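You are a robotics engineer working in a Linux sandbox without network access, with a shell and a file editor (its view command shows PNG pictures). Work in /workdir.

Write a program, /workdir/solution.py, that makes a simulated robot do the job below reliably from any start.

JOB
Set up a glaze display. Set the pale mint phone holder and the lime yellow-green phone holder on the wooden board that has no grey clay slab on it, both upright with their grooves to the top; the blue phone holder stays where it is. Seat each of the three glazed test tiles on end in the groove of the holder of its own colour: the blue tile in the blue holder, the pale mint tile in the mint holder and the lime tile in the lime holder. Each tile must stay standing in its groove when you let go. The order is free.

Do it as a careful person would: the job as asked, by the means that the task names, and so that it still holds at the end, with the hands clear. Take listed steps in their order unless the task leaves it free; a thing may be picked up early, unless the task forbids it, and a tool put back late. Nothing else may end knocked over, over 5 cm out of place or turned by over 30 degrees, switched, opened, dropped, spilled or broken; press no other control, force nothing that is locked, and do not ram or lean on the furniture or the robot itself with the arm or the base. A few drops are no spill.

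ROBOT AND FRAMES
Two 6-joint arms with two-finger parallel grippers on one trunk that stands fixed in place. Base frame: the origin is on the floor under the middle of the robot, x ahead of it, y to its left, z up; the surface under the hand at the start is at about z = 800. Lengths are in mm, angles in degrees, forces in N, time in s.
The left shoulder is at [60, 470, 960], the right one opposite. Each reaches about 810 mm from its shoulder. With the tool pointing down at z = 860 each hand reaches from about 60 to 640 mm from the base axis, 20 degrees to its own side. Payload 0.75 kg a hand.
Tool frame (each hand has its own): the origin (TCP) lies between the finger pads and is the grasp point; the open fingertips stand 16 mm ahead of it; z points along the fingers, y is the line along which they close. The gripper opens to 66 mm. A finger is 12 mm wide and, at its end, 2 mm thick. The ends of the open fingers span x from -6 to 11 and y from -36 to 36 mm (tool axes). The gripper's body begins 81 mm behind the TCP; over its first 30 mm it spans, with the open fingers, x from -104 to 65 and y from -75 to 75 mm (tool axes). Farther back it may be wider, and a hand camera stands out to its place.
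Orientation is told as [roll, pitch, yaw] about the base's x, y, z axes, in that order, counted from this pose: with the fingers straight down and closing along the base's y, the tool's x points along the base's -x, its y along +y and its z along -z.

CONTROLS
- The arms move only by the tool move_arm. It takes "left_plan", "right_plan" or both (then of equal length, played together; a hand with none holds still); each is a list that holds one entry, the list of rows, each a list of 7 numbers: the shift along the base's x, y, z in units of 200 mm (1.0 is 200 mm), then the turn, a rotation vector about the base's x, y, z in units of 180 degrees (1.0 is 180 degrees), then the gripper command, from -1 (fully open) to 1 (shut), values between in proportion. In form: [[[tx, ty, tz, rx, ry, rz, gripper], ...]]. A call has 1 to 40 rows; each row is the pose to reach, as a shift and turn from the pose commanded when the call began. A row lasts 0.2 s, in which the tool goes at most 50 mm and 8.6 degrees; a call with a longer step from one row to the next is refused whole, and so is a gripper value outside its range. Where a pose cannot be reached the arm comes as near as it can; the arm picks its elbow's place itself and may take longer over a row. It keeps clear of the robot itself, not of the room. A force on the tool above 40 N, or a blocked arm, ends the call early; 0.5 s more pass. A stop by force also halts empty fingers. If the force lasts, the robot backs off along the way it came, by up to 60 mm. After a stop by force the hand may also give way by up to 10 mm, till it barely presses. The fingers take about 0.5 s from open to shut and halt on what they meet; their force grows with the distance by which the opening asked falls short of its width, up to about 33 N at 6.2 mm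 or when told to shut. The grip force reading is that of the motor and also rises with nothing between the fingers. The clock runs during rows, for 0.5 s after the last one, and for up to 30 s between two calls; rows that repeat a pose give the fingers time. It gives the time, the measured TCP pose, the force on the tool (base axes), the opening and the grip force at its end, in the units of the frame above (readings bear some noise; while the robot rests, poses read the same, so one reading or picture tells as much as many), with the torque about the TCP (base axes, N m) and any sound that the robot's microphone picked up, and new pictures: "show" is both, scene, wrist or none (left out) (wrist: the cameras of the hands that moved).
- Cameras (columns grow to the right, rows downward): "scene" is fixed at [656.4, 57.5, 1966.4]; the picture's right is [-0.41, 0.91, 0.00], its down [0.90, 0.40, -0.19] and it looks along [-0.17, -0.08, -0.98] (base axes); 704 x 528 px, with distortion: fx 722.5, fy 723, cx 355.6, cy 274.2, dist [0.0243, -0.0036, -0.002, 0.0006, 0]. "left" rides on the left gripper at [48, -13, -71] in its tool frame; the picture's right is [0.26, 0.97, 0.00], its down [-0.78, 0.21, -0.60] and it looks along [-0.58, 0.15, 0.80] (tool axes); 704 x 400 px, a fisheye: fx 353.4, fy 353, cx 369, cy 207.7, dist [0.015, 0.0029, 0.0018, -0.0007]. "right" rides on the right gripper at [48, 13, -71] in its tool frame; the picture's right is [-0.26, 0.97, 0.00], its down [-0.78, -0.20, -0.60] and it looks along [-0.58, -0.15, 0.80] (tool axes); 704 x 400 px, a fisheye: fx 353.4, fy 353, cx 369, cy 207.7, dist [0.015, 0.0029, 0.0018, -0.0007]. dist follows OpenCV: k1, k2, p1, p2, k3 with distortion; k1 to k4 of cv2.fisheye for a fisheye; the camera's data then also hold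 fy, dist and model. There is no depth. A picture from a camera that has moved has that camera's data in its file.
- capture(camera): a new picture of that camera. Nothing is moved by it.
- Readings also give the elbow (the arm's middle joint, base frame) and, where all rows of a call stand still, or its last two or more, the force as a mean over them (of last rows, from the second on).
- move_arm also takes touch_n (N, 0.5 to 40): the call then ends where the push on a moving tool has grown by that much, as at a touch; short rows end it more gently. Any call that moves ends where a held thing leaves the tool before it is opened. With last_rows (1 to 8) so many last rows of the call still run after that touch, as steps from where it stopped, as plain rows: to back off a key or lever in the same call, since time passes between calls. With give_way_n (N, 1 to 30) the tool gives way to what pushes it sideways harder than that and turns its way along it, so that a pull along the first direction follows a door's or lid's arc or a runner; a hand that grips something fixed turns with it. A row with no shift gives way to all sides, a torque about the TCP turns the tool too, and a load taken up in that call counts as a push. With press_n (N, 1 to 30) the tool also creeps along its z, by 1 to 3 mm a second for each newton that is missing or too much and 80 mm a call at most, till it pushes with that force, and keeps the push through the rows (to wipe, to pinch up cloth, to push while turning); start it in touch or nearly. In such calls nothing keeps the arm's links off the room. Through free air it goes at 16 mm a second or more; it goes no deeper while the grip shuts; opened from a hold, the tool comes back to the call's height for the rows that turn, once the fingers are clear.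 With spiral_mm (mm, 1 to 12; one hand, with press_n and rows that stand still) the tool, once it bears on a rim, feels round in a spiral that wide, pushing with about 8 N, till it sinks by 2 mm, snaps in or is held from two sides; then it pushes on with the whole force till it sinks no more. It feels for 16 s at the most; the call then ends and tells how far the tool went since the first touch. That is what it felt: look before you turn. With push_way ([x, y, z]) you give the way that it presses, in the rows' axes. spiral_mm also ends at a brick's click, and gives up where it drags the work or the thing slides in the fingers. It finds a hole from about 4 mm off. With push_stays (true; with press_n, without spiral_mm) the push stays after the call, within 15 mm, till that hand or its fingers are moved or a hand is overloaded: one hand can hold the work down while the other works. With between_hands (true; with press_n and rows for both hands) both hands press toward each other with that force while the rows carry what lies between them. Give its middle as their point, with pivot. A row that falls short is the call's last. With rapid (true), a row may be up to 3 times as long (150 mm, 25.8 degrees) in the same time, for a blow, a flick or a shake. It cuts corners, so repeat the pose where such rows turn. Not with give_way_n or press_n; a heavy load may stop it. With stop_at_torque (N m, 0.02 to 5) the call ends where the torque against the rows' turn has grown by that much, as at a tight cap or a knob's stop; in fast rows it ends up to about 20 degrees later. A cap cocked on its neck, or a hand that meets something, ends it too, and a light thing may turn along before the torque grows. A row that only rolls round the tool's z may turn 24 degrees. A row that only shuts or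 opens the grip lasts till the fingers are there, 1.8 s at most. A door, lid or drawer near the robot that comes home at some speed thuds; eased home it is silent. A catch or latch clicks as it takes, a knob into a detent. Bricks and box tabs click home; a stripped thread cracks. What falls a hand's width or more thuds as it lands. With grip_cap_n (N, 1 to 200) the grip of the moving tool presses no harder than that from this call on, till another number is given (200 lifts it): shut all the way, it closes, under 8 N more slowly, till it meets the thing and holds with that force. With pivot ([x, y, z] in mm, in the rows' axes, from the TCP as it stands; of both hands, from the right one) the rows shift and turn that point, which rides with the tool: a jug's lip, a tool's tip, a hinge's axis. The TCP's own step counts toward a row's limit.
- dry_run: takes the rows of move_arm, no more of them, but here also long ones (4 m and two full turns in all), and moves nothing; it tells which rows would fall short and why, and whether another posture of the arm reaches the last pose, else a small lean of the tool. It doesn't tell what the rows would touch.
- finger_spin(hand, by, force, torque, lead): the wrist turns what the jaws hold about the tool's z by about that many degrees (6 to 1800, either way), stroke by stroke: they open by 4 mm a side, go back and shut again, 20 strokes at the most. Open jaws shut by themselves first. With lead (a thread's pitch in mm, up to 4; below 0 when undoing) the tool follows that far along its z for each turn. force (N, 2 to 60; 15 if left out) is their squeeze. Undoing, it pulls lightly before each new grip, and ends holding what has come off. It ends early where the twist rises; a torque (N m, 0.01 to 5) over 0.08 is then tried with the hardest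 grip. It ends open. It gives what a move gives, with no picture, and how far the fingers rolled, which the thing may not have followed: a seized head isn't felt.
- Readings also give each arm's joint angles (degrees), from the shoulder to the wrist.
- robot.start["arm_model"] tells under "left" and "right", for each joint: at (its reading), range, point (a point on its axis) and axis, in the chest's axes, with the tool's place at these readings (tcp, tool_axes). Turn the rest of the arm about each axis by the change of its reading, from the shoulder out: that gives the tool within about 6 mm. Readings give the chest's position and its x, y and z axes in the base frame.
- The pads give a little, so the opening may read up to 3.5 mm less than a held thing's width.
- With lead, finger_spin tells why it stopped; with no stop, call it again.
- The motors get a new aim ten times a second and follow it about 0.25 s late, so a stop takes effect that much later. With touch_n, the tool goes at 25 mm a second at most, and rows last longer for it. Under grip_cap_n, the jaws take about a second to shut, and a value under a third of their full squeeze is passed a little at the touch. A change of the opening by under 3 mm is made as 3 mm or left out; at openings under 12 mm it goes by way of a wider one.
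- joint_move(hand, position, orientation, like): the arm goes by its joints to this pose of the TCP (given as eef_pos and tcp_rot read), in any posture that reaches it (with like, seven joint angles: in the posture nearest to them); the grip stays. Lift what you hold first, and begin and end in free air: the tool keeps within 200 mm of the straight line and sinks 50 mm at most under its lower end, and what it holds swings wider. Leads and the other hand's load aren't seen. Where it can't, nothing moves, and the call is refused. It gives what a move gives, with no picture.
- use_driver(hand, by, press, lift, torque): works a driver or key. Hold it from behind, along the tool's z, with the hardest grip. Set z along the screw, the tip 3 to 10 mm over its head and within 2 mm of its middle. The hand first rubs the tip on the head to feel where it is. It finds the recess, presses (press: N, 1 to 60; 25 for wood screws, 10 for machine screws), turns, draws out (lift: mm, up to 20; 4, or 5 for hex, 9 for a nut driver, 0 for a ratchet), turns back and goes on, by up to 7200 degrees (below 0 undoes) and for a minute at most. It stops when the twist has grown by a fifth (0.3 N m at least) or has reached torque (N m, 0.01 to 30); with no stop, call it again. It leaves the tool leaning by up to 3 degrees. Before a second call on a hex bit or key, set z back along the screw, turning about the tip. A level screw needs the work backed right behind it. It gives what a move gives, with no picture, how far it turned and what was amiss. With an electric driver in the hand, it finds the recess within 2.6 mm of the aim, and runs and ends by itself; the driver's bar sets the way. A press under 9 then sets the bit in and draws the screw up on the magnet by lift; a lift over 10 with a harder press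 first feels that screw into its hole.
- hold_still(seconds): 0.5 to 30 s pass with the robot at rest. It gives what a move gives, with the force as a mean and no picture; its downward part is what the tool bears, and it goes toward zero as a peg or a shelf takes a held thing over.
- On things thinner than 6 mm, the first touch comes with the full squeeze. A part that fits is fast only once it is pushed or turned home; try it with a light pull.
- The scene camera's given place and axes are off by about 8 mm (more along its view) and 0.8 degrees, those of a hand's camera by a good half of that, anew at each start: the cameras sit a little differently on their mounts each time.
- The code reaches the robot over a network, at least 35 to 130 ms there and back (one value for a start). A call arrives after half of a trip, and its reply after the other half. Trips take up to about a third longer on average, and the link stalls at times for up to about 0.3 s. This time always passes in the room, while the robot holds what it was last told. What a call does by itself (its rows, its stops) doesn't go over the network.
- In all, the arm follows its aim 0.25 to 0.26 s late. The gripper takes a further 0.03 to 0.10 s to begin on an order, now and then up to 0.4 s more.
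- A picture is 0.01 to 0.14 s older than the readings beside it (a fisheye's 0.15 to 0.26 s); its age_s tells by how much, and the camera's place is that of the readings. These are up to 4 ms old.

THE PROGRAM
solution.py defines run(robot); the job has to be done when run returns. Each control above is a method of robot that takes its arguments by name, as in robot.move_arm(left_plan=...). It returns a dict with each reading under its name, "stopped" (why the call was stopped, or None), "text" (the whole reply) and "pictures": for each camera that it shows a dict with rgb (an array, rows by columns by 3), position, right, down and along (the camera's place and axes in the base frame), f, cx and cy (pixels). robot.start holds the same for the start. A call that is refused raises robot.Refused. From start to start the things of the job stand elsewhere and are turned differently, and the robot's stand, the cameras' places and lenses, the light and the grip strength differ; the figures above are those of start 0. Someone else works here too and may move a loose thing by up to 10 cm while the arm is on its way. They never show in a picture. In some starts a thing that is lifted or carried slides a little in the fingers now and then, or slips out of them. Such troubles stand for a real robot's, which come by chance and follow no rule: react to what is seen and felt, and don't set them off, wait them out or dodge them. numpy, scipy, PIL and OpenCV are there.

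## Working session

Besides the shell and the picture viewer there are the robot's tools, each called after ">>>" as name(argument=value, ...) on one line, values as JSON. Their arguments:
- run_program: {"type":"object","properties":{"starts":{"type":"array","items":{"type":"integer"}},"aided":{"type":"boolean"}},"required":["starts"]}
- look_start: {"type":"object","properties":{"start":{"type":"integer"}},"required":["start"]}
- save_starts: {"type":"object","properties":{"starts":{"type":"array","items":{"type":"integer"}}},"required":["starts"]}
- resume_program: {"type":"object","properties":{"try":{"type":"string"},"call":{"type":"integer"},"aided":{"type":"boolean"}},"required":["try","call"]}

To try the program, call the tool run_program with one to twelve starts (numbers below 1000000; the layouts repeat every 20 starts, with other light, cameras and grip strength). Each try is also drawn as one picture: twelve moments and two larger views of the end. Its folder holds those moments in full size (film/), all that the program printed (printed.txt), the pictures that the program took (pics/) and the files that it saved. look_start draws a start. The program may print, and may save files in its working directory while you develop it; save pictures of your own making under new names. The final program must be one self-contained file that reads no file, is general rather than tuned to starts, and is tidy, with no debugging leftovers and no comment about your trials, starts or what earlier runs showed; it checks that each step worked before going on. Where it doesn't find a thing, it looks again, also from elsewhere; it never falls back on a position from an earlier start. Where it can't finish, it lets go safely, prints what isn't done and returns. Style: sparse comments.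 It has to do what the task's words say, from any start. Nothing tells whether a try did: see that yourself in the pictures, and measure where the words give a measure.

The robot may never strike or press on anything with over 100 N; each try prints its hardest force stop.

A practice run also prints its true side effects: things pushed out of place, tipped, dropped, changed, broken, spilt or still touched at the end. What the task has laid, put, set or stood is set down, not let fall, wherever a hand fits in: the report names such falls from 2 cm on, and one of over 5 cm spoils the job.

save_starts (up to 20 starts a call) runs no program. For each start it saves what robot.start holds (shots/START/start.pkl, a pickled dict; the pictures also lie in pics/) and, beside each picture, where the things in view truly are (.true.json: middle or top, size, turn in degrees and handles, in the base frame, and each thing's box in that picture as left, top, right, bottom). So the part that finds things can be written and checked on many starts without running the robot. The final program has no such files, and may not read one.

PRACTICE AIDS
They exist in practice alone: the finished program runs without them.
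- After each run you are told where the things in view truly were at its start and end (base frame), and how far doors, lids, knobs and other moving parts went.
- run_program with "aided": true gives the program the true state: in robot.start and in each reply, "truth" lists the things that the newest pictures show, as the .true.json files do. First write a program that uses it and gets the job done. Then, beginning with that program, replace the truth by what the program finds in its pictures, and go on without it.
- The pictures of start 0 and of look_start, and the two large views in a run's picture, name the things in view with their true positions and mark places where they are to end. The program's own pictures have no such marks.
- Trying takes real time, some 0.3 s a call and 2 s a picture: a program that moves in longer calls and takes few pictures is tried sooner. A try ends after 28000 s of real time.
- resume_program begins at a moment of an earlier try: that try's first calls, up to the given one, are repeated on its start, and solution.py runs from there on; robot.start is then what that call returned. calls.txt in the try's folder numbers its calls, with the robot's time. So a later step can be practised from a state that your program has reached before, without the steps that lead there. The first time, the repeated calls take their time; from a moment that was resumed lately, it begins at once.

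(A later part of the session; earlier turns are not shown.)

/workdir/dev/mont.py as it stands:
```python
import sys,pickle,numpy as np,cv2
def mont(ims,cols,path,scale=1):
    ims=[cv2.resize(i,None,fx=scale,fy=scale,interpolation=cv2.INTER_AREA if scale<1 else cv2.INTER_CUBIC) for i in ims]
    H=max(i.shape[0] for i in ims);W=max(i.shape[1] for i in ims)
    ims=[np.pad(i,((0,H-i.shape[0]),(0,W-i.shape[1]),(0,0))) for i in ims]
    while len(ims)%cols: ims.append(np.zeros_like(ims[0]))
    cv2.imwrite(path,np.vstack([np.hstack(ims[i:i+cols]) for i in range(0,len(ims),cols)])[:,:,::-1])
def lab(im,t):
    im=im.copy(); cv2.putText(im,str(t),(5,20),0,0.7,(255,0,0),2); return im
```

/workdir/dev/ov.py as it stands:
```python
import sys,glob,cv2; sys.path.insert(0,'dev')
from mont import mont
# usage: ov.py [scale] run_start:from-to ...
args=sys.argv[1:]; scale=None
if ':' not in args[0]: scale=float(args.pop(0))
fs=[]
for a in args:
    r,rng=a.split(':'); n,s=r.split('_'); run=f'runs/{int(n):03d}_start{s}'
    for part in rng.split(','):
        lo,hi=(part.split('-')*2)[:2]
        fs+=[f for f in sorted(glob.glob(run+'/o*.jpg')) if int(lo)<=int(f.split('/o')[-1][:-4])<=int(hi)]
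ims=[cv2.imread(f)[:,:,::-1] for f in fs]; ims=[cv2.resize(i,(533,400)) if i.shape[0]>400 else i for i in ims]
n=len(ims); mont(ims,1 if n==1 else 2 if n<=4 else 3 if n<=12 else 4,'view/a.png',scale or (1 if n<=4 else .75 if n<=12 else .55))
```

>>> run_program(starts=[2,6,7], aided=true)

```text
start 2: the program ran to its end; ended at 407 s after 195 calls; force stops 0; side effects: none; picture: runs/012_start2/film.png
truly, at the start (base frame, mm): mint phone holder middle [579.0, 225.0, 820.0], turned -84.0 degrees; ware board top [500.0, 0.0, 812.0], turned -90.0 degrees; lime green phone holder middle [526.0, -364.0, 820.0], turned -146.0 degrees; blue test tile middle [298.0, -98.0, 803.0], turned -179.0 degrees; blue phone holder groove top [500.0, 0.0, 817.0], turned -90.0 degrees; mint test tile middle [299.0, 122.0, 803.0], turned 94.0 degrees; mint phone holder groove top [580.0, 217.0, 806.0], turned -84.0 degrees; lime test tile middle [260.0, -316.0, 803.0], turned -92.0 degrees; lime green phone holder groove top [520.0, -368.0, 805.0], turned -146.0 degrees; needle tool middle [400.0, 784.0, 805.0], turned -90.0 degrees; clay lump middle [587.0, 798.0, 821.0]; clay slab middle [570.0, 530.0, 815.0]; slab board middle [615.0, 530.0, 806.0], turned -90.0 degrees; blue phone holder middle [500.0, 5.0, 830.0], turned -90.0 degrees; slab guide stick middle [680.0, 522.0, 815.0], turned -90.0 degrees; ware board middle [500.0, 0.0, 806.0], turned -90.0 degrees
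truly, at the end (base frame, mm): mint phone holder middle [446.0, 95.0, 832.0], turned 180.0 degrees; ware board top [500.0, 0.0, 812.0], turned -90.0 degrees; lime green phone holder middle [445.0, -92.0, 832.0], turned -179.0 degrees; blue test tile middle [500.0, 4.0, 855.0], turned -100.0 degrees; blue phone holder groove top [500.0, 0.0, 817.0], turned -90.0 degrees; mint test tile middle [444.0, 95.0, 856.0], turned 0.0 degrees; mint phone holder groove top [437.0, 95.0, 818.0], turned 180.0 degrees; lime test tile middle [443.0, -90.0, 855.0], turned -106.0 degrees; lime green phone holder groove top [438.0, -92.0, 817.0], turned -179.0 degrees; bisque phone holder middle [550.0, -499.0, 818.0], turned -10.0 degrees; clay slab middle [570.0, 530.0, 815.0]; kiln power switch middle [567.0, -895.0, 961.0], turned to -12.0 degrees (shut -12.0, open 12.0); slab board middle [615.0, 530.0, 806.0], turned -90.0 degrees; phone charging pad middle [630.0, -665.0, 805.0], turned -90.0 degrees; slab guide stick middle [680.0, 522.0, 815.0], turned -90.0 degrees
truly, parts that move: banding wheel turns from 0 (shut) to 360 (open) degrees: 0 at the start, 0 to 0 on the way, 0 at the end; kiln door latch turns from 0 (shut) to 90 (open) degrees: -0 at the start, -0 to -0 on the way, -0 at the end; kiln power switch turns from -12 (shut) to 12 (open) degrees: -12 at the start, -12 to -12 on the way, -12 at the end
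[73] the blue tile is not where it should be
  [101] release blue tile est lean 0.6 at [ 0.5  0.3 41.7] true lean 1 at [1. 1.] 817.0
  [108] judge blue tile lean 0 at [ 2. -2.] true [0]
  [136] release lime tile est lean -0.0 at [ 1.1 -1.7 41.4] true lean 0 at [ 2. -2.] 817.0
  [143] judge lime tile lean 0 at [ 3.5 -2. ] true [0]
  [172] release mint tile est lean 0.5 at [ 3.1  0.3 40.7] true lean 1 at [4. 0.] 818.0
  [179] judge mint tile lean 0 at [3.5 0. ] true [5]
  [185] judge blue tile lean 0 at [ 2. -2.] true [0]
  [191] judge lime tile lean 0 at [ 3.5 -2. ] true [0]
The display is set up.
cpu 34 calls 195 final tilts [('blue', 90), ('mint', 85), ('lime', 90)]

start 6: the program ran to its end; ended at 456 s after 216 calls; force stops 0; side effects: none; picture: runs/012_start6/film.png
truly, at the start (base frame, mm): mint phone holder middle [551.0, 263.0, 820.0], turned 67.0 degrees; ware board top [500.0, 0.0, 812.0], turned -90.0 degrees; lime green phone holder middle [496.0, -328.0, 820.0], turned -77.0 degrees; blue test tile middle [269.0, -123.0, 803.0], turned 121.0 degrees; blue phone holder groove top [500.0, 0.0, 817.0], turned -90.0 degrees; mint test tile middle [377.0, 345.0, 803.0], turned 82.0 degrees; mint phone holder groove top [554.0, 271.0, 806.0], turned 67.0 degrees; lime test tile middle [350.0, -333.0, 803.0], turned 70.0 degrees; lime green phone holder groove top [498.0, -335.0, 805.0], turned -77.0 degrees; needle tool middle [400.0, 784.0, 805.0], turned -90.0 degrees; clay lump middle [587.0, 798.0, 821.0]; blue phone holder middle [500.0, 5.0, 830.0], turned -90.0 degrees; clay slab middle [570.0, 530.0, 815.0]; wooden pottery rib middle [681.0, 879.0, 802.0], turned -15.0 degrees; ware board middle [500.0, 0.0, 806.0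], turned -90.0 degrees; slab board middle [615.0, 530.0, 806.0], turned -90.0 degrees
truly, at the end (base frame, mm): mint phone holder middle [451.0, 104.0, 832.0], turned 176.0 degrees; ware board top [500.0, 0.0, 812.0], turned -90.0 degrees; lime green phone holder middle [446.0, -96.0, 832.0], turned -178.0 degrees; blue test tile middle [499.0, -3.0, 847.0], turned -83.0 degrees; blue phone holder groove top [500.0, 0.0, 817.0], turned -90.0 degrees; mint test tile middle [442.0, 105.0, 856.0], turned 107.0 degrees; mint phone holder groove top [443.0, 105.0, 818.0], turned 176.0 degrees; lime test tile middle [444.0, -94.0, 855.0], turned -178.0 degrees; lime green phone holder groove top [439.0, -96.0, 817.0], turned -178.0 degrees; bisque phone holder middle [550.0, -499.0, 818.0], turned -10.0 degrees; clay slab middle [570.0, 530.0, 815.0]; kiln power switch middle [567.0, -895.0, 961.0], turned to -12.0 degrees (shut -12.0, open 12.0); phone charging pad middle [630.0, -665.0, 805.0], turned -90.0 degrees; slab board middle [615.0, 530.0, 806.0], turned -90.0 degrees; slab guide stick middle [680.0, 522.0, 815.0], turned -90.0 degrees
truly, parts that move: banding wheel turns from 0 (shut) to 360 (open) degrees: 0 at the start, 0 to 0 on the way, 0 at the end; kiln door latch turns from 0 (shut) to 90 (open) degrees: -0 at the start, -0 to -0 on the way, -0 at the end; kiln power switch turns from -12 (shut) to 12 (open) degrees: -12 at the start, -12 to -12 on the way, -12 at the end
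   !! 27 stopped in row 7 (left hand): the held thing left the tool; the commanded pose is now the measured one
[27] the left arm stopped: stopped in row 7 (left hand): the held thing left the tool; the commanded pose is now the measured one
  [105] release blue tile est lean -1.3 at [-3.8  1.9 49.9] true lean 26 at [12. -0.] 840.0
[112] the blue tile was not seen in its groove
  [116] judge blue tile lean 0 at [10. -4.] true [81]
  [145] release lime tile est lean -0.2 at [ 1.3 -1.2 41.6] true lean 0 at [ 2. -1.] 817.0
  [152] judge lime tile lean 0 at [ 1.5 -2. ] true [0]
  [185] release mint tile est lean 3.7 at [ 9.4  0.6 42. ] true lean 0 at [9.  0.6] 818.0
[192] the mint tile was not seen in its groove
  [200] judge mint tile lean 0 at [10.5  2. ] true [0]
  [206] judge blue tile lean 0 at [10. -2.] true [81]
  [212] judge lime tile lean 0 at [ 3.5 -2. ] true [0]
The display is set up.
cpu 33 calls 216 final tilts [('blue', 9), ('mint', 90), ('lime', 90)]

start 7: the program ran to its end; ended at 486 s after 255 calls; force stops 0; side effects: none; picture: runs/012_start7/film.png
truly, at the start (base frame, mm): mint phone holder middle [567.0, 202.0, 820.0], turned 176.0 degrees; ware board top [550.0, 0.0, 812.0], turned -90.0 degrees; lime green phone holder middle [591.0, -271.0, 820.0], turned 141.0 degrees; blue test tile middle [357.0, -60.0, 803.0], turned 173.0 degrees; blue phone holder groove top [550.0, 0.0, 817.0], turned -90.0 degrees; mint test tile middle [342.0, 153.0, 803.0], turned 77.0 degrees; mint phone holder groove top [559.0, 203.0, 806.0], turned 176.0 degrees; lime test tile middle [410.0, -352.0, 803.0], turned 90.0 degrees; lime green phone holder groove top [586.0, -267.0, 805.0], turned 141.0 degrees; needle tool middle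 [450.0, 784.0, 805.0], turned -90.0 degrees; clay lump middle [637.0, 798.0, 821.0]; clay slab middle [620.0, 530.0, 815.0]; blue phone holder middle [550.0, 5.0, 830.0], turned -90.0 degrees; ware board middle [550.0, 0.0, 806.0], turned -90.0 degrees; slab board middle [665.0, 530.0, 806.0], turned -90.0 degrees
truly, at the end (base frame, mm): mint phone holder middle [503.0, 92.0, 832.0], turned 178.0 degrees; ware board top [550.0, 0.0, 812.0], turned -90.0 degrees; lime green phone holder middle [498.0, -94.0, 832.0], turned -179.0 degrees; blue test tile middle [551.0, 6.0, 855.0], turned -98.0 degrees; blue phone holder groove top [550.0, 1.0, 817.0], turned -89.0 degrees; mint test tile middle [498.0, 92.0, 856.0], turned 2.0 degrees; mint phone holder groove top [494.0, 93.0, 818.0], turned 178.0 degrees; lime test tile middle [496.0, -93.0, 855.0], turned -135.0 degrees; lime green phone holder groove top [491.0, -94.0, 817.0], turned -179.0 degrees; clay slab middle [620.0, 530.0, 815.0]; bisque phone holder middle [600.0, -499.0, 818.0], turned -10.0 degrees; kiln power switch middle [617.0, -895.0, 961.0], turned to -12.0 degrees (shut -12.0, open 12.0); slab board middle [665.0, 530.0, 806.0], turned -90.0 degrees; phone charging pad middle [680.0, -665.0, 805.0], turned -90.0 degrees
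truly, parts that move: banding wheel turns from 0 (shut) to 360 (open) degrees: 0 at the start, 0 to 0 on the way, 0 at the end; kiln power switch turns from -12 (shut) to 12 (open) degrees: -12 at the start, -12 to -12 on the way, -12 at the end
  [92] release blue tile est lean 0.4 at [ 0.8  0.2 41.6] true lean 1 at [0. 1.] 817.0
  [99] judge blue tile lean 0 at [2. 0.] true [0]
  [128] release lime tile est lean 0.1 at [ 1.  -0.5 42.2] true lean 0 at [ 2. -1.] 817.0
  [135] judge lime tile lean 0 at [3.5 0. ] true [0]
  [164] release mint tile est lean 0.2 at [ 2.9 -0.3 41.4] true lean 1 at [3.  0.1] 819.0
  [171] judge mint tile lean 33 at [-4.6 -2. ] true [31]
  [198] release mint tile est lean 0.5 at [ 3.1  1.2 42.1] true lean 1 at [3.  1.1] 818.0
  [205] judge mint tile lean 33 at [-4.6  2. ] true [31]
  [232] release mint tile est lean 0.3 at [ 3.   1.1 42.6] true lean 0 at [4.  0.1] 818.0
  [239] judge mint tile lean 0 at [5.5 2. ] true [0]
  [245] judge blue tile lean 0 at [ 4. -2.] true [0]
  [251] judge lime tile lean 0 at [3.5 0. ] true [0]
The display is set up.
cpu 35 calls 255 final tilts [('blue', 90), ('mint', 90), ('lime', 90)]
```

```bash
cd /workdir && python dev/ov.py 12_6:88-116,185-192; sed -n '/\[84\]/,/\[107\]/p' runs/012_start6/log.txt | grep -v "lime holder\|mint holder" | cut -c1-210
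```

```text
  [84] fit right lh:0.71 bt:0.64 wob [-2.3 -0.4  0.  -0.4  0.1 -0.2]
       blue tile  [ 260.1 -122.6  803.4] yaw -59.2 tilt 0.2 z0 799.8 | err [-8.9  0.4  0.4] yaw 121.0 tilt 0 z0 800.0 
  [85] r t=189.6 n=5 PRESS miss [-3.7 -1.5  6.1] [0.4 0.7 0.1] q [  36.   24.  120.   64.   50. -132.] F [-1.0, -3.6, 18.0] w 66.1
  [87] fit right lh:0.62 bt:0.77 wob [-2.7 -0.7 -0.3 -0.3  0.1 -0.2]
       blue tile  [ 259.8 -123.   803.4] yaw -58.9 tilt 0.3 z0 799.7 | err [-9.2  0.   0.4] yaw 121.0 tilt 0 z0 800.0 
  [88] grip 0 49.0 31.1
  [89] r t=194.7 n=5  miss [1.2 0.7 2.7] [-0.1 -0.3  0.1] q [  36.   20.  119.   60.   52. -127.] F [6.2, 6.1, -1.9] w 49.0
  [90] fit right lh:0.83 mh:0.46 bt:0.57 wob [-1.5 -0.3 -0.3 -0.7  0.1 -0.1]
       blue tile H [ 258.4 -125.1  830.2] yaw -59.1 tilt 1.6 z0 825.6 | err [-7.6 -1.1  0.2] yaw 120.0 tilt 0 z0 826.0 own [-0.2  0.1 -0.6 -0.4  0.2  0.7]
   choose [0.58, 0.55, 0.65, 0.47, 0.0]
  [90] fit right lh:0.83 mh:0.46 bt:0.61 wob [-1.4 -0.3 -0.2 -0.8  0.1 -0.1]
       blue tile H [ 252.1 -115.9  810. ] yaw -60.9 tilt 22.2 z0 792.4 | err [-13.9   8.1 -20. ] yaw 120.0 tilt 0 z0 826.0 own [ 0.4  0.  -0.7 -0.   0.1  0. ]
  [93] r t=206.4 n=38  miss [-1.5  0.6  1.1] [ 0.5 -0.1  0.3] q [ 39.  26.  76.  23.  61. 120.] F [1.8, 0.5, -0.8] w 49.0
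  [94] fit right wb:0.80 bh:1.00 lh:0.67 bt:0.80 wob [-2.3  0.5 -1.3  0.  -0.3 -0.2]
       blue tile H [435.3 -60.4 916.7] yaw 110.8 tilt 88.4 z0 878.8 | err [ -4.7  12.6 -19.3] yaw -86.0 tilt 68 z0 899.0 own [ 0.  -0.1 -1.6 -0.2 -1.  -0.2]
  [95] r t=209.6 n=7  miss [-1.4  1.7  0.3] [0.2 0.1 0.1] q [ 40.  49.  38.  22.  75. 126.] F [8.3, 6.2, 1.1] w 49.0
  [96] fit right wb:1.00 bh:0.52 lh:0.95 mh:0.65 bt:0.82 wob [ 0.2  1.4 -0.6 -0.1  0.2 -0.2]
       blue tile H [495.2   4.7 909.9] yaw -15.5 tilt 90.4 z0 871.6 | err [ -3.8  13.7 -15.1] yaw -88.0 tilt 69 z0 888.0 own [ 2.2 -0.9 -4.4  0.6  0.5  0.2]
  [97] r t=212.0 n=2  miss [-1.6 -0.2  0.7] [0.1 0.2 0.3] q [ 40.  47.  43.  20.  71. 125.] F [-16.3, -13.0, -5.8] w 49.0
  [98] r t=213.8 n=1  miss [-0.9 -0.7 -3.7] [-0.   0.1 -0. ] q [ 40.  47.  44.  20.  70. 125.] F [19.5, 18.0, 3.7] w 49.0
  [99] fit right wb:1.00 bh:0.58 lh:1.00 mh:0.69 bt:0.67 wob [ 0.6  2.1  1.1 -0.1  0.2 -0.1]
       blue holder  [496.3   4.9 829.5] yaw -90.5 tilt 0.1 z0 811.6 | err [-3.7 -0.1 -0.5] yaw -90.0 tilt 0 z0 812.0 
       blue tile H [495.7   0.4 893.5] yaw 81.4 tilt 88.8 z0 855.9 | err [ -2.3  14.4 -12.5] yaw -85.0 tilt 67 z0 869.0 own [ 2.3 -0.9 -4.6  0.6  0.5  0.3]
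  [100] r t=216.5 n=3  miss [-0.2  1.1  1.5] [ 0.2 -0.  -0.1] q [ 40.  48.  47.  21.  66. 124.] F [-2.0, -1.4, -0.6] w 49.0
  [101] fit right wb:0.98 bh:0.64 lh:1.00 mh:0.76 bt:0.58 wob [-0.   1.9 -0.1 -0.2  0.1 -0. ]
       blue holder  [496.    5.1 829.4] yaw -90.5 tilt 0.2 z0 811.5 | err [-4.   0.1 -0.6] yaw -90.0 tilt 0 z0 812.0 
       blue tile H [495.6   1.7 866.8] yaw 81.7 tilt 88.9 z0 829.1 | err [ -3.4  13.7 -15.2] yaw -85.0 tilt 67 z0 845.0 own [ 2.1 -0.9 -4.2  0.7  0.5  0.3]
  [102] r t=219.0 n=3  miss [3.4 0.4 3.1] [ 0.5 -0.5 -0.2] q [ 40.  49.  46.  21.  65. 124.] F [17.1, 13.8, 3.1] w 49.0
  [103] r t=221.0 n=4 PRESS miss [ 1.5  2.6 10. ] [ 2.  -0.6 -0.7] q [ 40.  48.  49.  22.  63. 123.] F [16.8, 11.7, 13.9] w 49.0
  [105] fit right wb:1.00 bh:0.82 lh:1.00 mh:0.75 wob [-0.1  2.2 -0.1 -0.3  0.1 -0. ]
       blue holder  [495.7   5.1 829.3] yaw -90.3 tilt 0.2 z0 811.4 | err [-4.3  0.1 -0.7] yaw -90.0 tilt 0 z0 812.0 
       blue tile H [497.7   9.  861.5] yaw -125.3 tilt 91.2 z0 823.6 | err [ -2.3  16.  -15.5] yaw -85.0 tilt 64 z0 840.0 own [ 2.1 -0.9 -4.3  0.7  0.5  0.3]
  [105] release blue tile est lean -1.3 at [-3.8  1.9 49.9] true lean 26 at [12. -0.] 840.0
  [106] grip 45.6 49.0 16.2
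  [107] grip 48.7 49.0 30.0
```

View /workdir/view/a.png

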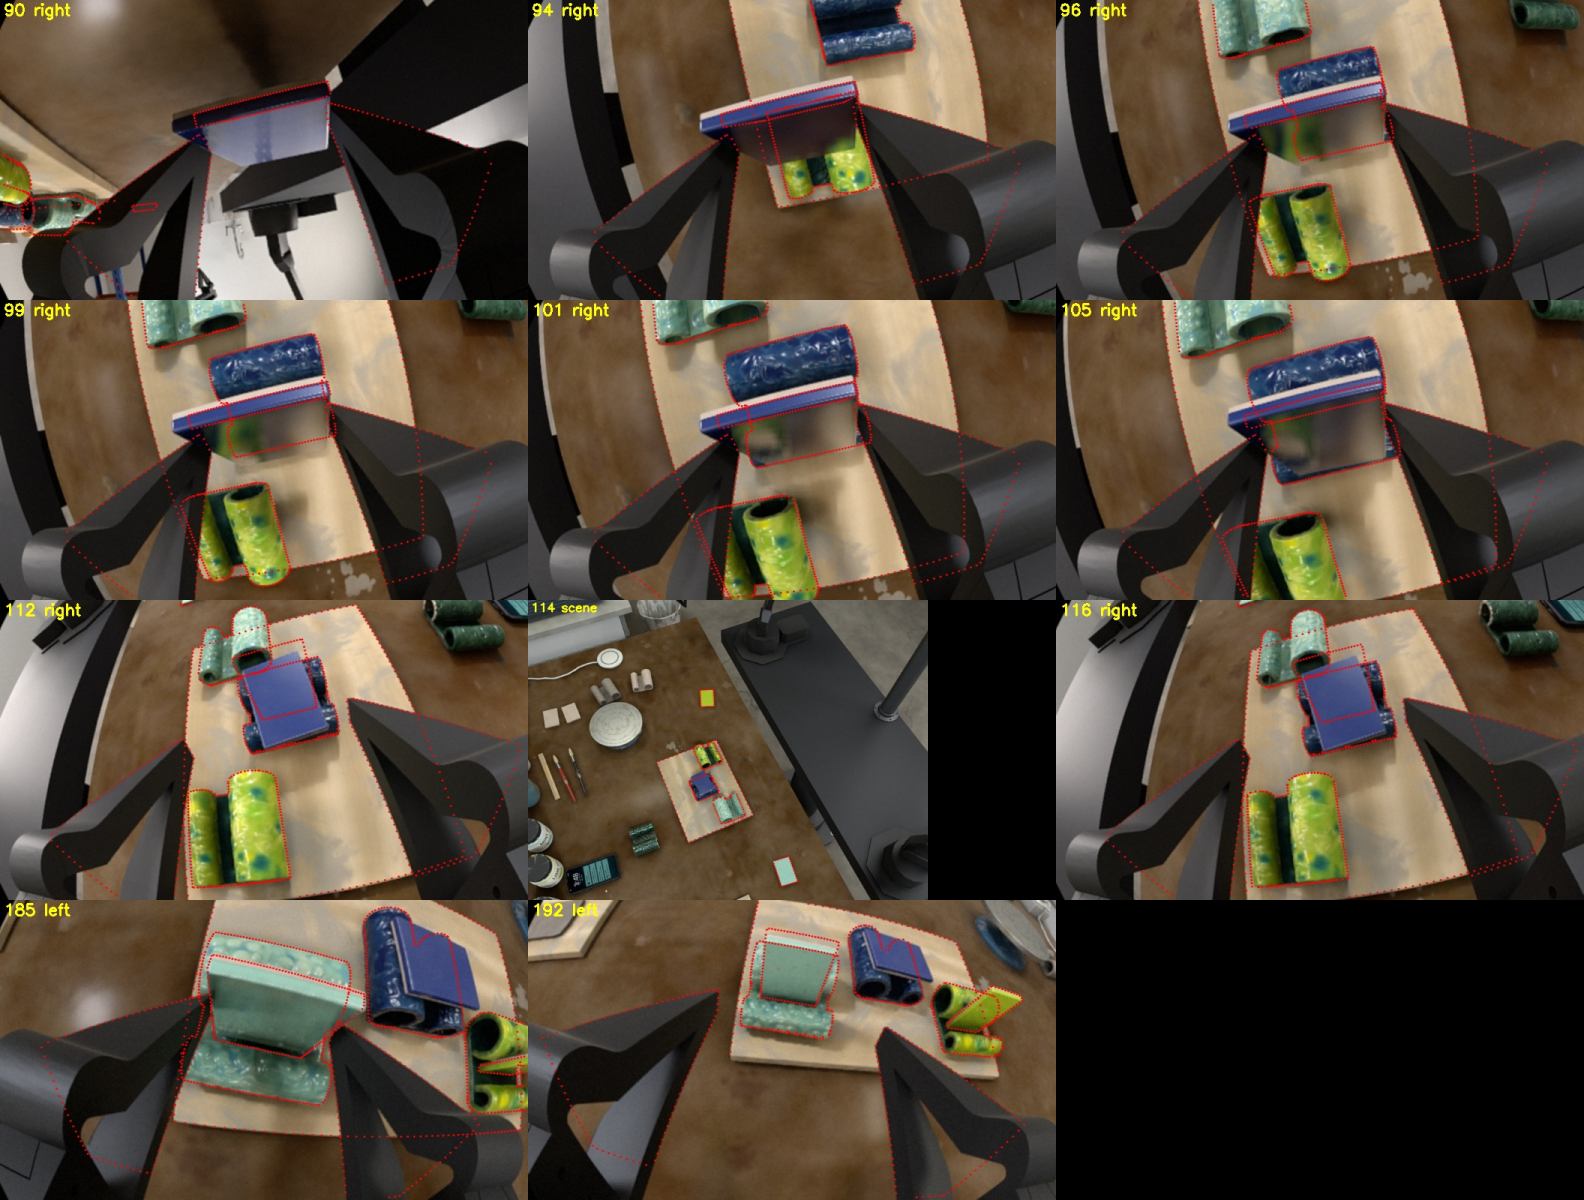

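```bash
cd /workdir; wc -l src/*.py dev/*.py; cat src/a_geometry.py src/b_vision.py
```

```text
   156 src/a_geometry.py
   173 src/b_vision.py
   155 src/c_arm.py
   272 src/d_world.py
   261 src/e_plan.py
   419 src/f_job.py
  1436 dev/S.py
     5 dev/build.py
    20 dev/col.py
     9 dev/dyn.py
     6 dev/e.py
    18 dev/e1.py
    23 dev/e2.py
    24 dev/e3.py
    61 dev/fing.py
    30 dev/fit1.py
    55 dev/gt.py
    44 dev/h.py
    97 dev/lib.py
    13 dev/list.py
     9 dev/mont.py
    13 dev/ov.py
    16 dev/t1.py
    15 dev/t2.py
     8 dev/t3.py
     7 dev/t4.py
    20 dev/t5.py
    14 dev/t6.py
    21 dev/t7.py
    30 dev/t8.py
     8 dev/t9.py
    16 dev/u1.py
    13 dev/u2.py
    41 dev/u3.py
    18 dev/u4.py
     9 dev/v1.py
     9 dev/v2.py
     6 dev/w.py
    76 dev/wrap.py
    15 dev/x1.py
  3641 total
"""Glaze display: two phone holders go onto the bare board, then each tile into its holder.

The arms are soft and their readings are off, so every grasp and every set-down is steered by
the hand's camera. Outlines of solid models are fitted to the pictures, and one Kalman filter
holds the places of the things, the cameras' mounts and the errors of the arms.
Units: mm and radians. Poses are 4 x 4 matrices.
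"""
import collections
import functools
import itertools

import cv2
import numpy as np
from scipy.spatial import ConvexHull
from scipy.spatial.transform import Rotation

DEG = np.pi / 180
X, Y, Z = np.eye(3)
TABLE = 800.0
BOARD_SIZE = (220.0, 300.0, 12.0)
TILE_SIZE = (75.0, 50.0, 7.0)
GLAZE = 5.0
OPENING = 66.0
FINGERTIP = np.array([3.4, 0.0, 16.0])
HANDS = ("right", "left")
COLOURS = ("blue", "lime", "mint")

# Holders across their grooves: the rolls as (from x, to x, height), the floor's height, the length.
HOLDERS = {
    "blue": dict(big=(-38.0, -3.5, 35.5), small=(13.5, 38.0, 28.5), floor=5.0, length=74.5),
    "lime": dict(big=(-38.0, -2.0, 41.0), small=(16.0, 38.0, 27.0), floor=5.0, length=75.0),
    "mint": dict(big=(-41.0, 0.0, 40.0), small=(17.5, 41.0, 27.5), floor=6.0, length=72.5),
}


class Trouble(Exception):
    """A step did not work."""


# ---------------------------------------------------------------- geometry

def turn(vector):
    return cv2.Rodrigues(np.asarray(vector, float))[0]


def turn_vector(matrix):
    return Rotation.from_matrix(matrix[:3, :3]).as_rotvec()


def frame(position=(0, 0, 0), axes=np.eye(3)):
    pose = np.eye(4)
    pose[:3, :3], pose[:3, 3] = axes, position
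    return pose


def inverse(pose):
    return frame(-pose[:3, :3].T @ pose[:3, 3], pose[:3, :3].T)


def place(pose, points):
    return np.asarray(points, float) @ pose[:3, :3].T + pose[:3, 3]


def nudged(pose, change):
    """The pose shifted by change[:3] and turned about its own origin by change[3:]."""
    return frame(pose[:3, 3] + change[:3], turn(change[3:]) @ pose[:3, :3])


def shifted(pose, shift):
    return frame(pose[:3, 3] + shift, pose[:3, :3])


def difference(pose, other):
    return np.r_[pose[:3, 3] - other[:3, 3], turn_vector(pose[:3, :3] @ other[:3, :3].T)]


def flat_pose(x, y, z, yaw):
    return frame((x, y, z), turn(Z * yaw))


def yaw_of(pose):
    return np.arctan2(pose[1, 0], pose[0, 0])


def tilt_of(axis):
    return np.arccos(min(abs(axis[2]), 1))


def unit(vectors):
    return vectors / (np.linalg.norm(vectors, axis=-1, keepdims=True) + 1e-12)


def twists(origin, axes=np.eye(3)):
    """Motions (velocity at the base origin, spin) for shifts along and turns about the axes."""
    return np.block([[axes, np.cross(origin, axes.T).T], [np.zeros((3, 3)), axes]])


class Solid:
    """A convex body."""

    def __init__(self, points):
        hull = ConvexHull(points)
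        self.points, self.planes = hull.points, hull.equations
        self.middle = self.points.mean(0)
        edges = [(*np.delete(corners, k), face, other)
                 for face, corners in enumerate(hull.simplices)
                 for k, other in enumerate(hull.neighbors[face]) if other > face]
        self.edges = np.array(edges)

    def outline(self, eye):
        """Both ends of the edges that bound the body as seen from the eye."""
        facing = self.planes[:, :3] @ eye + self.planes[:, 3] > 0
        edges = self.edges[facing[self.edges[:, 2]] != facing[self.edges[:, 3]]]
        return self.points[edges[:, 0]], self.points[edges[:, 1]]

    def distance(self, points):
        """A lower bound of the distance to the points; negative inside."""
        return (points @ self.planes[:, :3].T + self.planes[:, 3]).max(1)


def box(xs, ys, zs):
    return Solid(list(itertools.product(xs, ys, zs)))


def holder_solids(big, small, floor, length):
    ends = (-length / 2, length / 2)
    angles = np.arange(20) * np.pi / 10
    solids = []
    for start, end, height in (big, small):
        xs = (start + end) / 2 + (end - start) / 2 * np.cos(angles)
        zs = height / 2 * (1 + np.sin(angles))
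        solids.append(Solid([(x, y, z) for x, z in zip(xs, zs) for y in ends]))
    return solids + [box((big[0] + 11, small[1] - 7), ends, (0, floor))]


def seat_pose(colour, side, lean, end=1):
    """A tile in its holder's axes, its back leaning on the big roll (side 1) or the small one (-1).

    Its x axis points down if end is 1.
    """
    shape = HOLDERS[colour]
    start, stop, height = shape["big" if side > 0 else "small"]
    normal, up = np.array([[side * np.cos(lean), 0, np.sin(lean)], [-side * np.sin(lean), 0, np.cos(lean)]])
    touch = (normal @ (start + stop, 0, height) + np.linalg.norm(normal * (stop - start, 0, height))) / 2
    foot = np.array([(touch - shape["floor"] * normal[2]) / normal[0], 0, shape["floor"]])
    middle = foot + (up * TILE_SIZE[0] + normal * TILE_SIZE[2]) / 2
    return frame(middle, np.column_stack([-end * up, side * end * Y, normal]))


def finger_solids(side):
    """A finger's wedge and its rounded root, in tool axes, when the gripper is shut."""
    wedge = [(-1.6, 0.1, 16), (8.4, 0.1, 16), (-1.6, 1.9, 16), (8.4, 1.9, 16),
             (-21.7, 5.6, -40.7), (-21.7, 26.7, -40.7), (19.8, 5.6, -40.7), (19.8, 26.7, -40.7)]
    root = [(x, y, z) for x, z in ((15, -26), (29, -38), (36, -52), (30, -75), (-30, -75), (-20, -45))
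            for y in (6.0, 30.0)]
    return [Solid(np.array(points) * (1, side, 1)) for points in (wedge, root)]


# ---------------------------------------------------------------- pictures

def soft(value, width):
    return np.clip(value / width, -1, 1)


class Picture:
    """A camera picture with its lens and, for each kind of thing, a score from -1 to 1 per pixel."""

    def __init__(self, data):
        self.data = data
        self.rgb = cv2.GaussianBlur(data["rgb"].astype(np.float32), (0, 0), 0.7)
        self.size = self.rgb.shape[:2]
        red, green, blue = np.moveaxis(cv2.GaussianBlur(self.rgb, (0, 0), 0.7) + 10, 2, 0)
        u, v = np.log(green / red), np.log(blue / green)
        # The brown table serves as the reference for brightness and colour cast.
        brown = (u < -0.19) & (v < -0.27) & (red > 45) & (red < 190)
        level = 0.42 * np.percentile(green, 80)
        if brown.mean() > 0.04:
            level = np.median(green[brown])
            u = u - np.clip(np.median(u[brown]) + 0.28, -0.05, 0.05)
            v = v - np.clip(np.median(v[brown]) + 0.43, -0.06, 0.06)
        light = np.log(green / level)
        shade = np.clip(-light, 0, 1)
        self.scores = {
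            "blue": soft(u + v - 0.08 + 0.25 * shade, 0.13),
            "lime": np.minimum(soft(u - 0.25 * v - 0.12 + 0.1 * shade, 0.08), soft(0.12 - v, 0.1)),
            "mint": np.minimum.reduce([soft(u + 0.3 * v + 0.04 * shade, 0.06), soft(0.15 - v, 0.1),
                                       soft(light + 1.1, 0.2)]),
            "wood": np.minimum(soft(light - 0.38, 0.15), soft(0.06 - u, 0.04)),
            "dark": soft(0.35 - light, 0.25),
        }
        self.hues = {
            "blue": np.minimum(soft(v - 0.08, 0.1), soft(u + v - 0.15, 0.1)),
            "lime": np.minimum.reduce([soft(u + 0.12, 0.08), soft(-v - 0.4, 0.15), soft(light + 0.2, 0.2)]),
            "mint": np.minimum.reduce([soft(u - 0.04, 0.05), soft(0.22 - np.abs(v + 0.14), 0.06),
                                       soft(light - 0.2, 0.2)]),
        }
        self.glare = soft(green - min(2.4 * level, 236), 10)
        self.grey = (u + v > -0.17) & (green < 225)
        self.bare = (u + v < -0.36) & (light < 0.6) & (u < -0.12)

    def project(self, points):
        """Pixels of points given in the camera's axes."""
        lens, k = self.data, self.data["dist"]
        x, y, z = np.moveaxis(points, -1, 0)
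        if lens["model"] == "fisheye":
            radius = np.hypot(x, y) + 1e-9
            angle = np.minimum(np.arctan2(radius, z), 1.7)
            scale = angle * np.polyval([k[3], k[2], k[1], k[0], 1], angle ** 2) / radius
            x, y = x * scale, y * scale
        else:
            x, y = x / z, y / z
            r2 = x * x + y * y
            scale = np.polyval([k[4], k[1], k[0], 1], r2)
            x, y = (x * scale + 2 * k[2] * x * y + k[3] * (r2 + 2 * x * x),
                    y * scale + k[2] * (r2 + 2 * y * y) + 2 * k[3] * x * y)
        return np.stack([lens["f"] * x + lens["cx"], lens["fy"] * y + lens["cy"]], -1)

    def trace(self, starts, ends, spacing):
        """Points along edges (camera's axes), some pixels apart, with the edges' directions."""
        lengths = np.linalg.norm(unit(starts) - unit(ends), axis=1) * self.data["f"] + 1e-9
        run = np.cumsum(lengths)
        marks = np.arange(spacing / 2, lengths.sum(), spacing)
        index = np.searchsorted(run, marks)
        share = (1 - (run[index] - marks) / lengths[index])[:, None]
        return starts[index] * (1 - share) + ends[index] * share, unit(ends - starts)[index]

    def cover(self, solids, pose, mask=None):
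        """Mask of the pixels that the solids cover; the pose is in the camera's axes."""
        mask = np.zeros(self.size, np.uint8) if mask is None else mask
        for solid in solids:
            starts, ends = (place(pose, p) for p in solid.outline(inverse(pose)[:3, 3]))
            if len(starts) == 0 or starts[:, 2].max() < 5:
                continue
            rim = np.vstack([starts, ends, self.trace(starts, ends, 12)[0]])
            middle = unit(unit(rim).mean(0))
            first = unit(np.cross(middle, Y))
            order = np.argsort(np.arctan2(rim @ np.cross(middle, first), rim @ first))
            cv2.fillPoly(mask, [np.round(self.project(rim[order]) * 8).astype(np.int32)], 1, shift=3)
        return mask

    def contour(self, thing, pose):
        """Points on a thing's outline: place, outward direction, pixel, normal, pixels per mm."""
        eye = inverse(pose)[:3, 3]
        points, outward, along = [], [], []
        for solid in thing.coloured:
            starts, ends = (place(pose, p) for p in thing.edges(solid, eye, self.data["f"]))
            spots, tangents = self.trace(starts, ends, thing.spacing)
            normals = unit(np.cross(spots, tangents))
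            points.append(spots)
            along.append(tangents)
            outward.append(normals * -np.sign(normals @ place(pose, solid.middle))[:, None])
        points, outward, along = np.vstack(points), np.vstack(outward), np.vstack(along)
        pixels = self.project(points)
        normals = unit(self.project(points + 0.1 * along) - pixels)[:, ::-1] * (1, -1)
        gains = ((self.project(points + 0.1 * outward) - pixels) * normals).sum(1) / 0.1
        normals *= np.sign(gains)[:, None]
        keep = (points[:, 2] > 5) & (pixels > 3).all(1) & (pixels < np.array(self.size[::-1]) - 4).all(1)
        if len(thing.solids) > 1 and keep.any():
            keep &= sample(self.cover(thing.solids, pose), (pixels + 2.5 * normals)[None])[0] == 0
        return points[keep], outward[keep], pixels[keep], normals[keep], np.abs(gains[keep])

    def edges_near(self, score, pixels, normals, reach):
        """How far along each normal the score steps down, and whether such a step was seen.

        A score of exactly 0 marks a pixel that tells nothing.
        """
        span = int(np.clip(reach / 2, 4, 12))
        steps = np.arange(-reach - span, reach + span + 1)
        profile = sample(score, pixels[:, None] + normals[:, None] * steps[:, None])
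        sums = np.cumsum(np.pad(profile, ((0, 0), (1, 0))), 1)
        at = np.arange(span, len(steps) - span)
        inner = (sums[:, at] - sums[:, at - span]) / span
        outer = (sums[:, at + span + 1] - sums[:, at + 1]) / span
        merit = np.minimum(inner, 0.7) + np.minimum(-outer, 0.7) + 0.5 * (inner - outer)
        best = (merit - 0.3 * (steps[at] / reach) ** 2).argmax(1)
        rows = np.arange(len(best))
        seen = (inner[rows, best] > 0.25) & (outer[rows, best] < -0.25)
        fine = steps[at][best][:, None] + np.arange(-2.5, 2.6, 0.25)
        colours = sample(self.rgb, pixels[:, None] + normals[:, None] * fine[..., None])
        slope = ((colours[:, 4:] - colours[:, :-4]) ** 2).sum(2) + 1e-6
        weights = (slope / slope.max(1, keepdims=True)) ** 3
        return (weights * fine[:, 2:-2]).sum(1) / weights.sum(1), seen


def sample(image, pixels):
    pixels = pixels.astype(np.float32)
    return cv2.remap(image, pixels[..., 0], pixels[..., 1], cv2.INTER_LINEAR)


def grown(mask, pixels):
    return cv2.dilate(mask, cv2.getStructuringElement(cv2.MORPH_ELLIPSE, (2 * pixels + 1,) * 2))


class Thing:
    """A solid model with its pose: in the base frame, in a hand, or in the groove of a holder."""

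    def __init__(self, kind, colour, solids, roughness, spacing=4, coloured=None):
        self.kind, self.colour, self.solids, self.coloured = kind, colour, solids, coloured or solids
        self.roughness, self.spacing = roughness, spacing
        self.name = f"{colour} {kind}"
        self.points = np.vstack([solid.points for solid in solids])
        self.size = np.ptp(self.points, axis=0)
        self.origin, self.hand, self.groove, self.state = None, None, None, None

    def edges(self, solid, eye, focal):
        if self.kind == "tile" and eye[2] < 0:
            return np.zeros((2, 0, 3))
        if self.kind != "board":
            return solid.outline(eye)
        # The board's sides may be lit or dark, so only top edges with no side in view are used.
        corners = np.array([(1, 1, 2), (-1, 1, 2), (-1, -1, 2), (1, -1, 2)]) * self.size / 2
        outward = np.array([Y, -X, -Y, X])
        beyond = ((eye - corners) * outward).sum(1)
        clean = focal * self.size[2] * beyond / (beyond ** 2 + eye[2] ** 2) < 2.5
        return corners[clean], np.roll(corners, -1, 0)[clean]

    def score(self, picture):
        """Generous, for finding edges. Glare may wash out a tile that lies on the table."""
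        score = picture.scores[self.colour]
        if self.kind == "tile" and not (self.hand or self.groove) and self.origin[2, 3] < TABLE + 6:
            return np.maximum(score, 0.6 * picture.glare)
        return score

    def match(self, picture):
        """Strict, for telling the thing from others."""
        if self.kind == "board":
            return np.maximum.reduce([picture.scores["wood"] - picture.grey, *picture.hues.values()])
        hue = picture.hues[self.colour]
        return hue if self.kind == "tile" else 0.6 * hue + 0.4 * picture.scores[self.colour]
```

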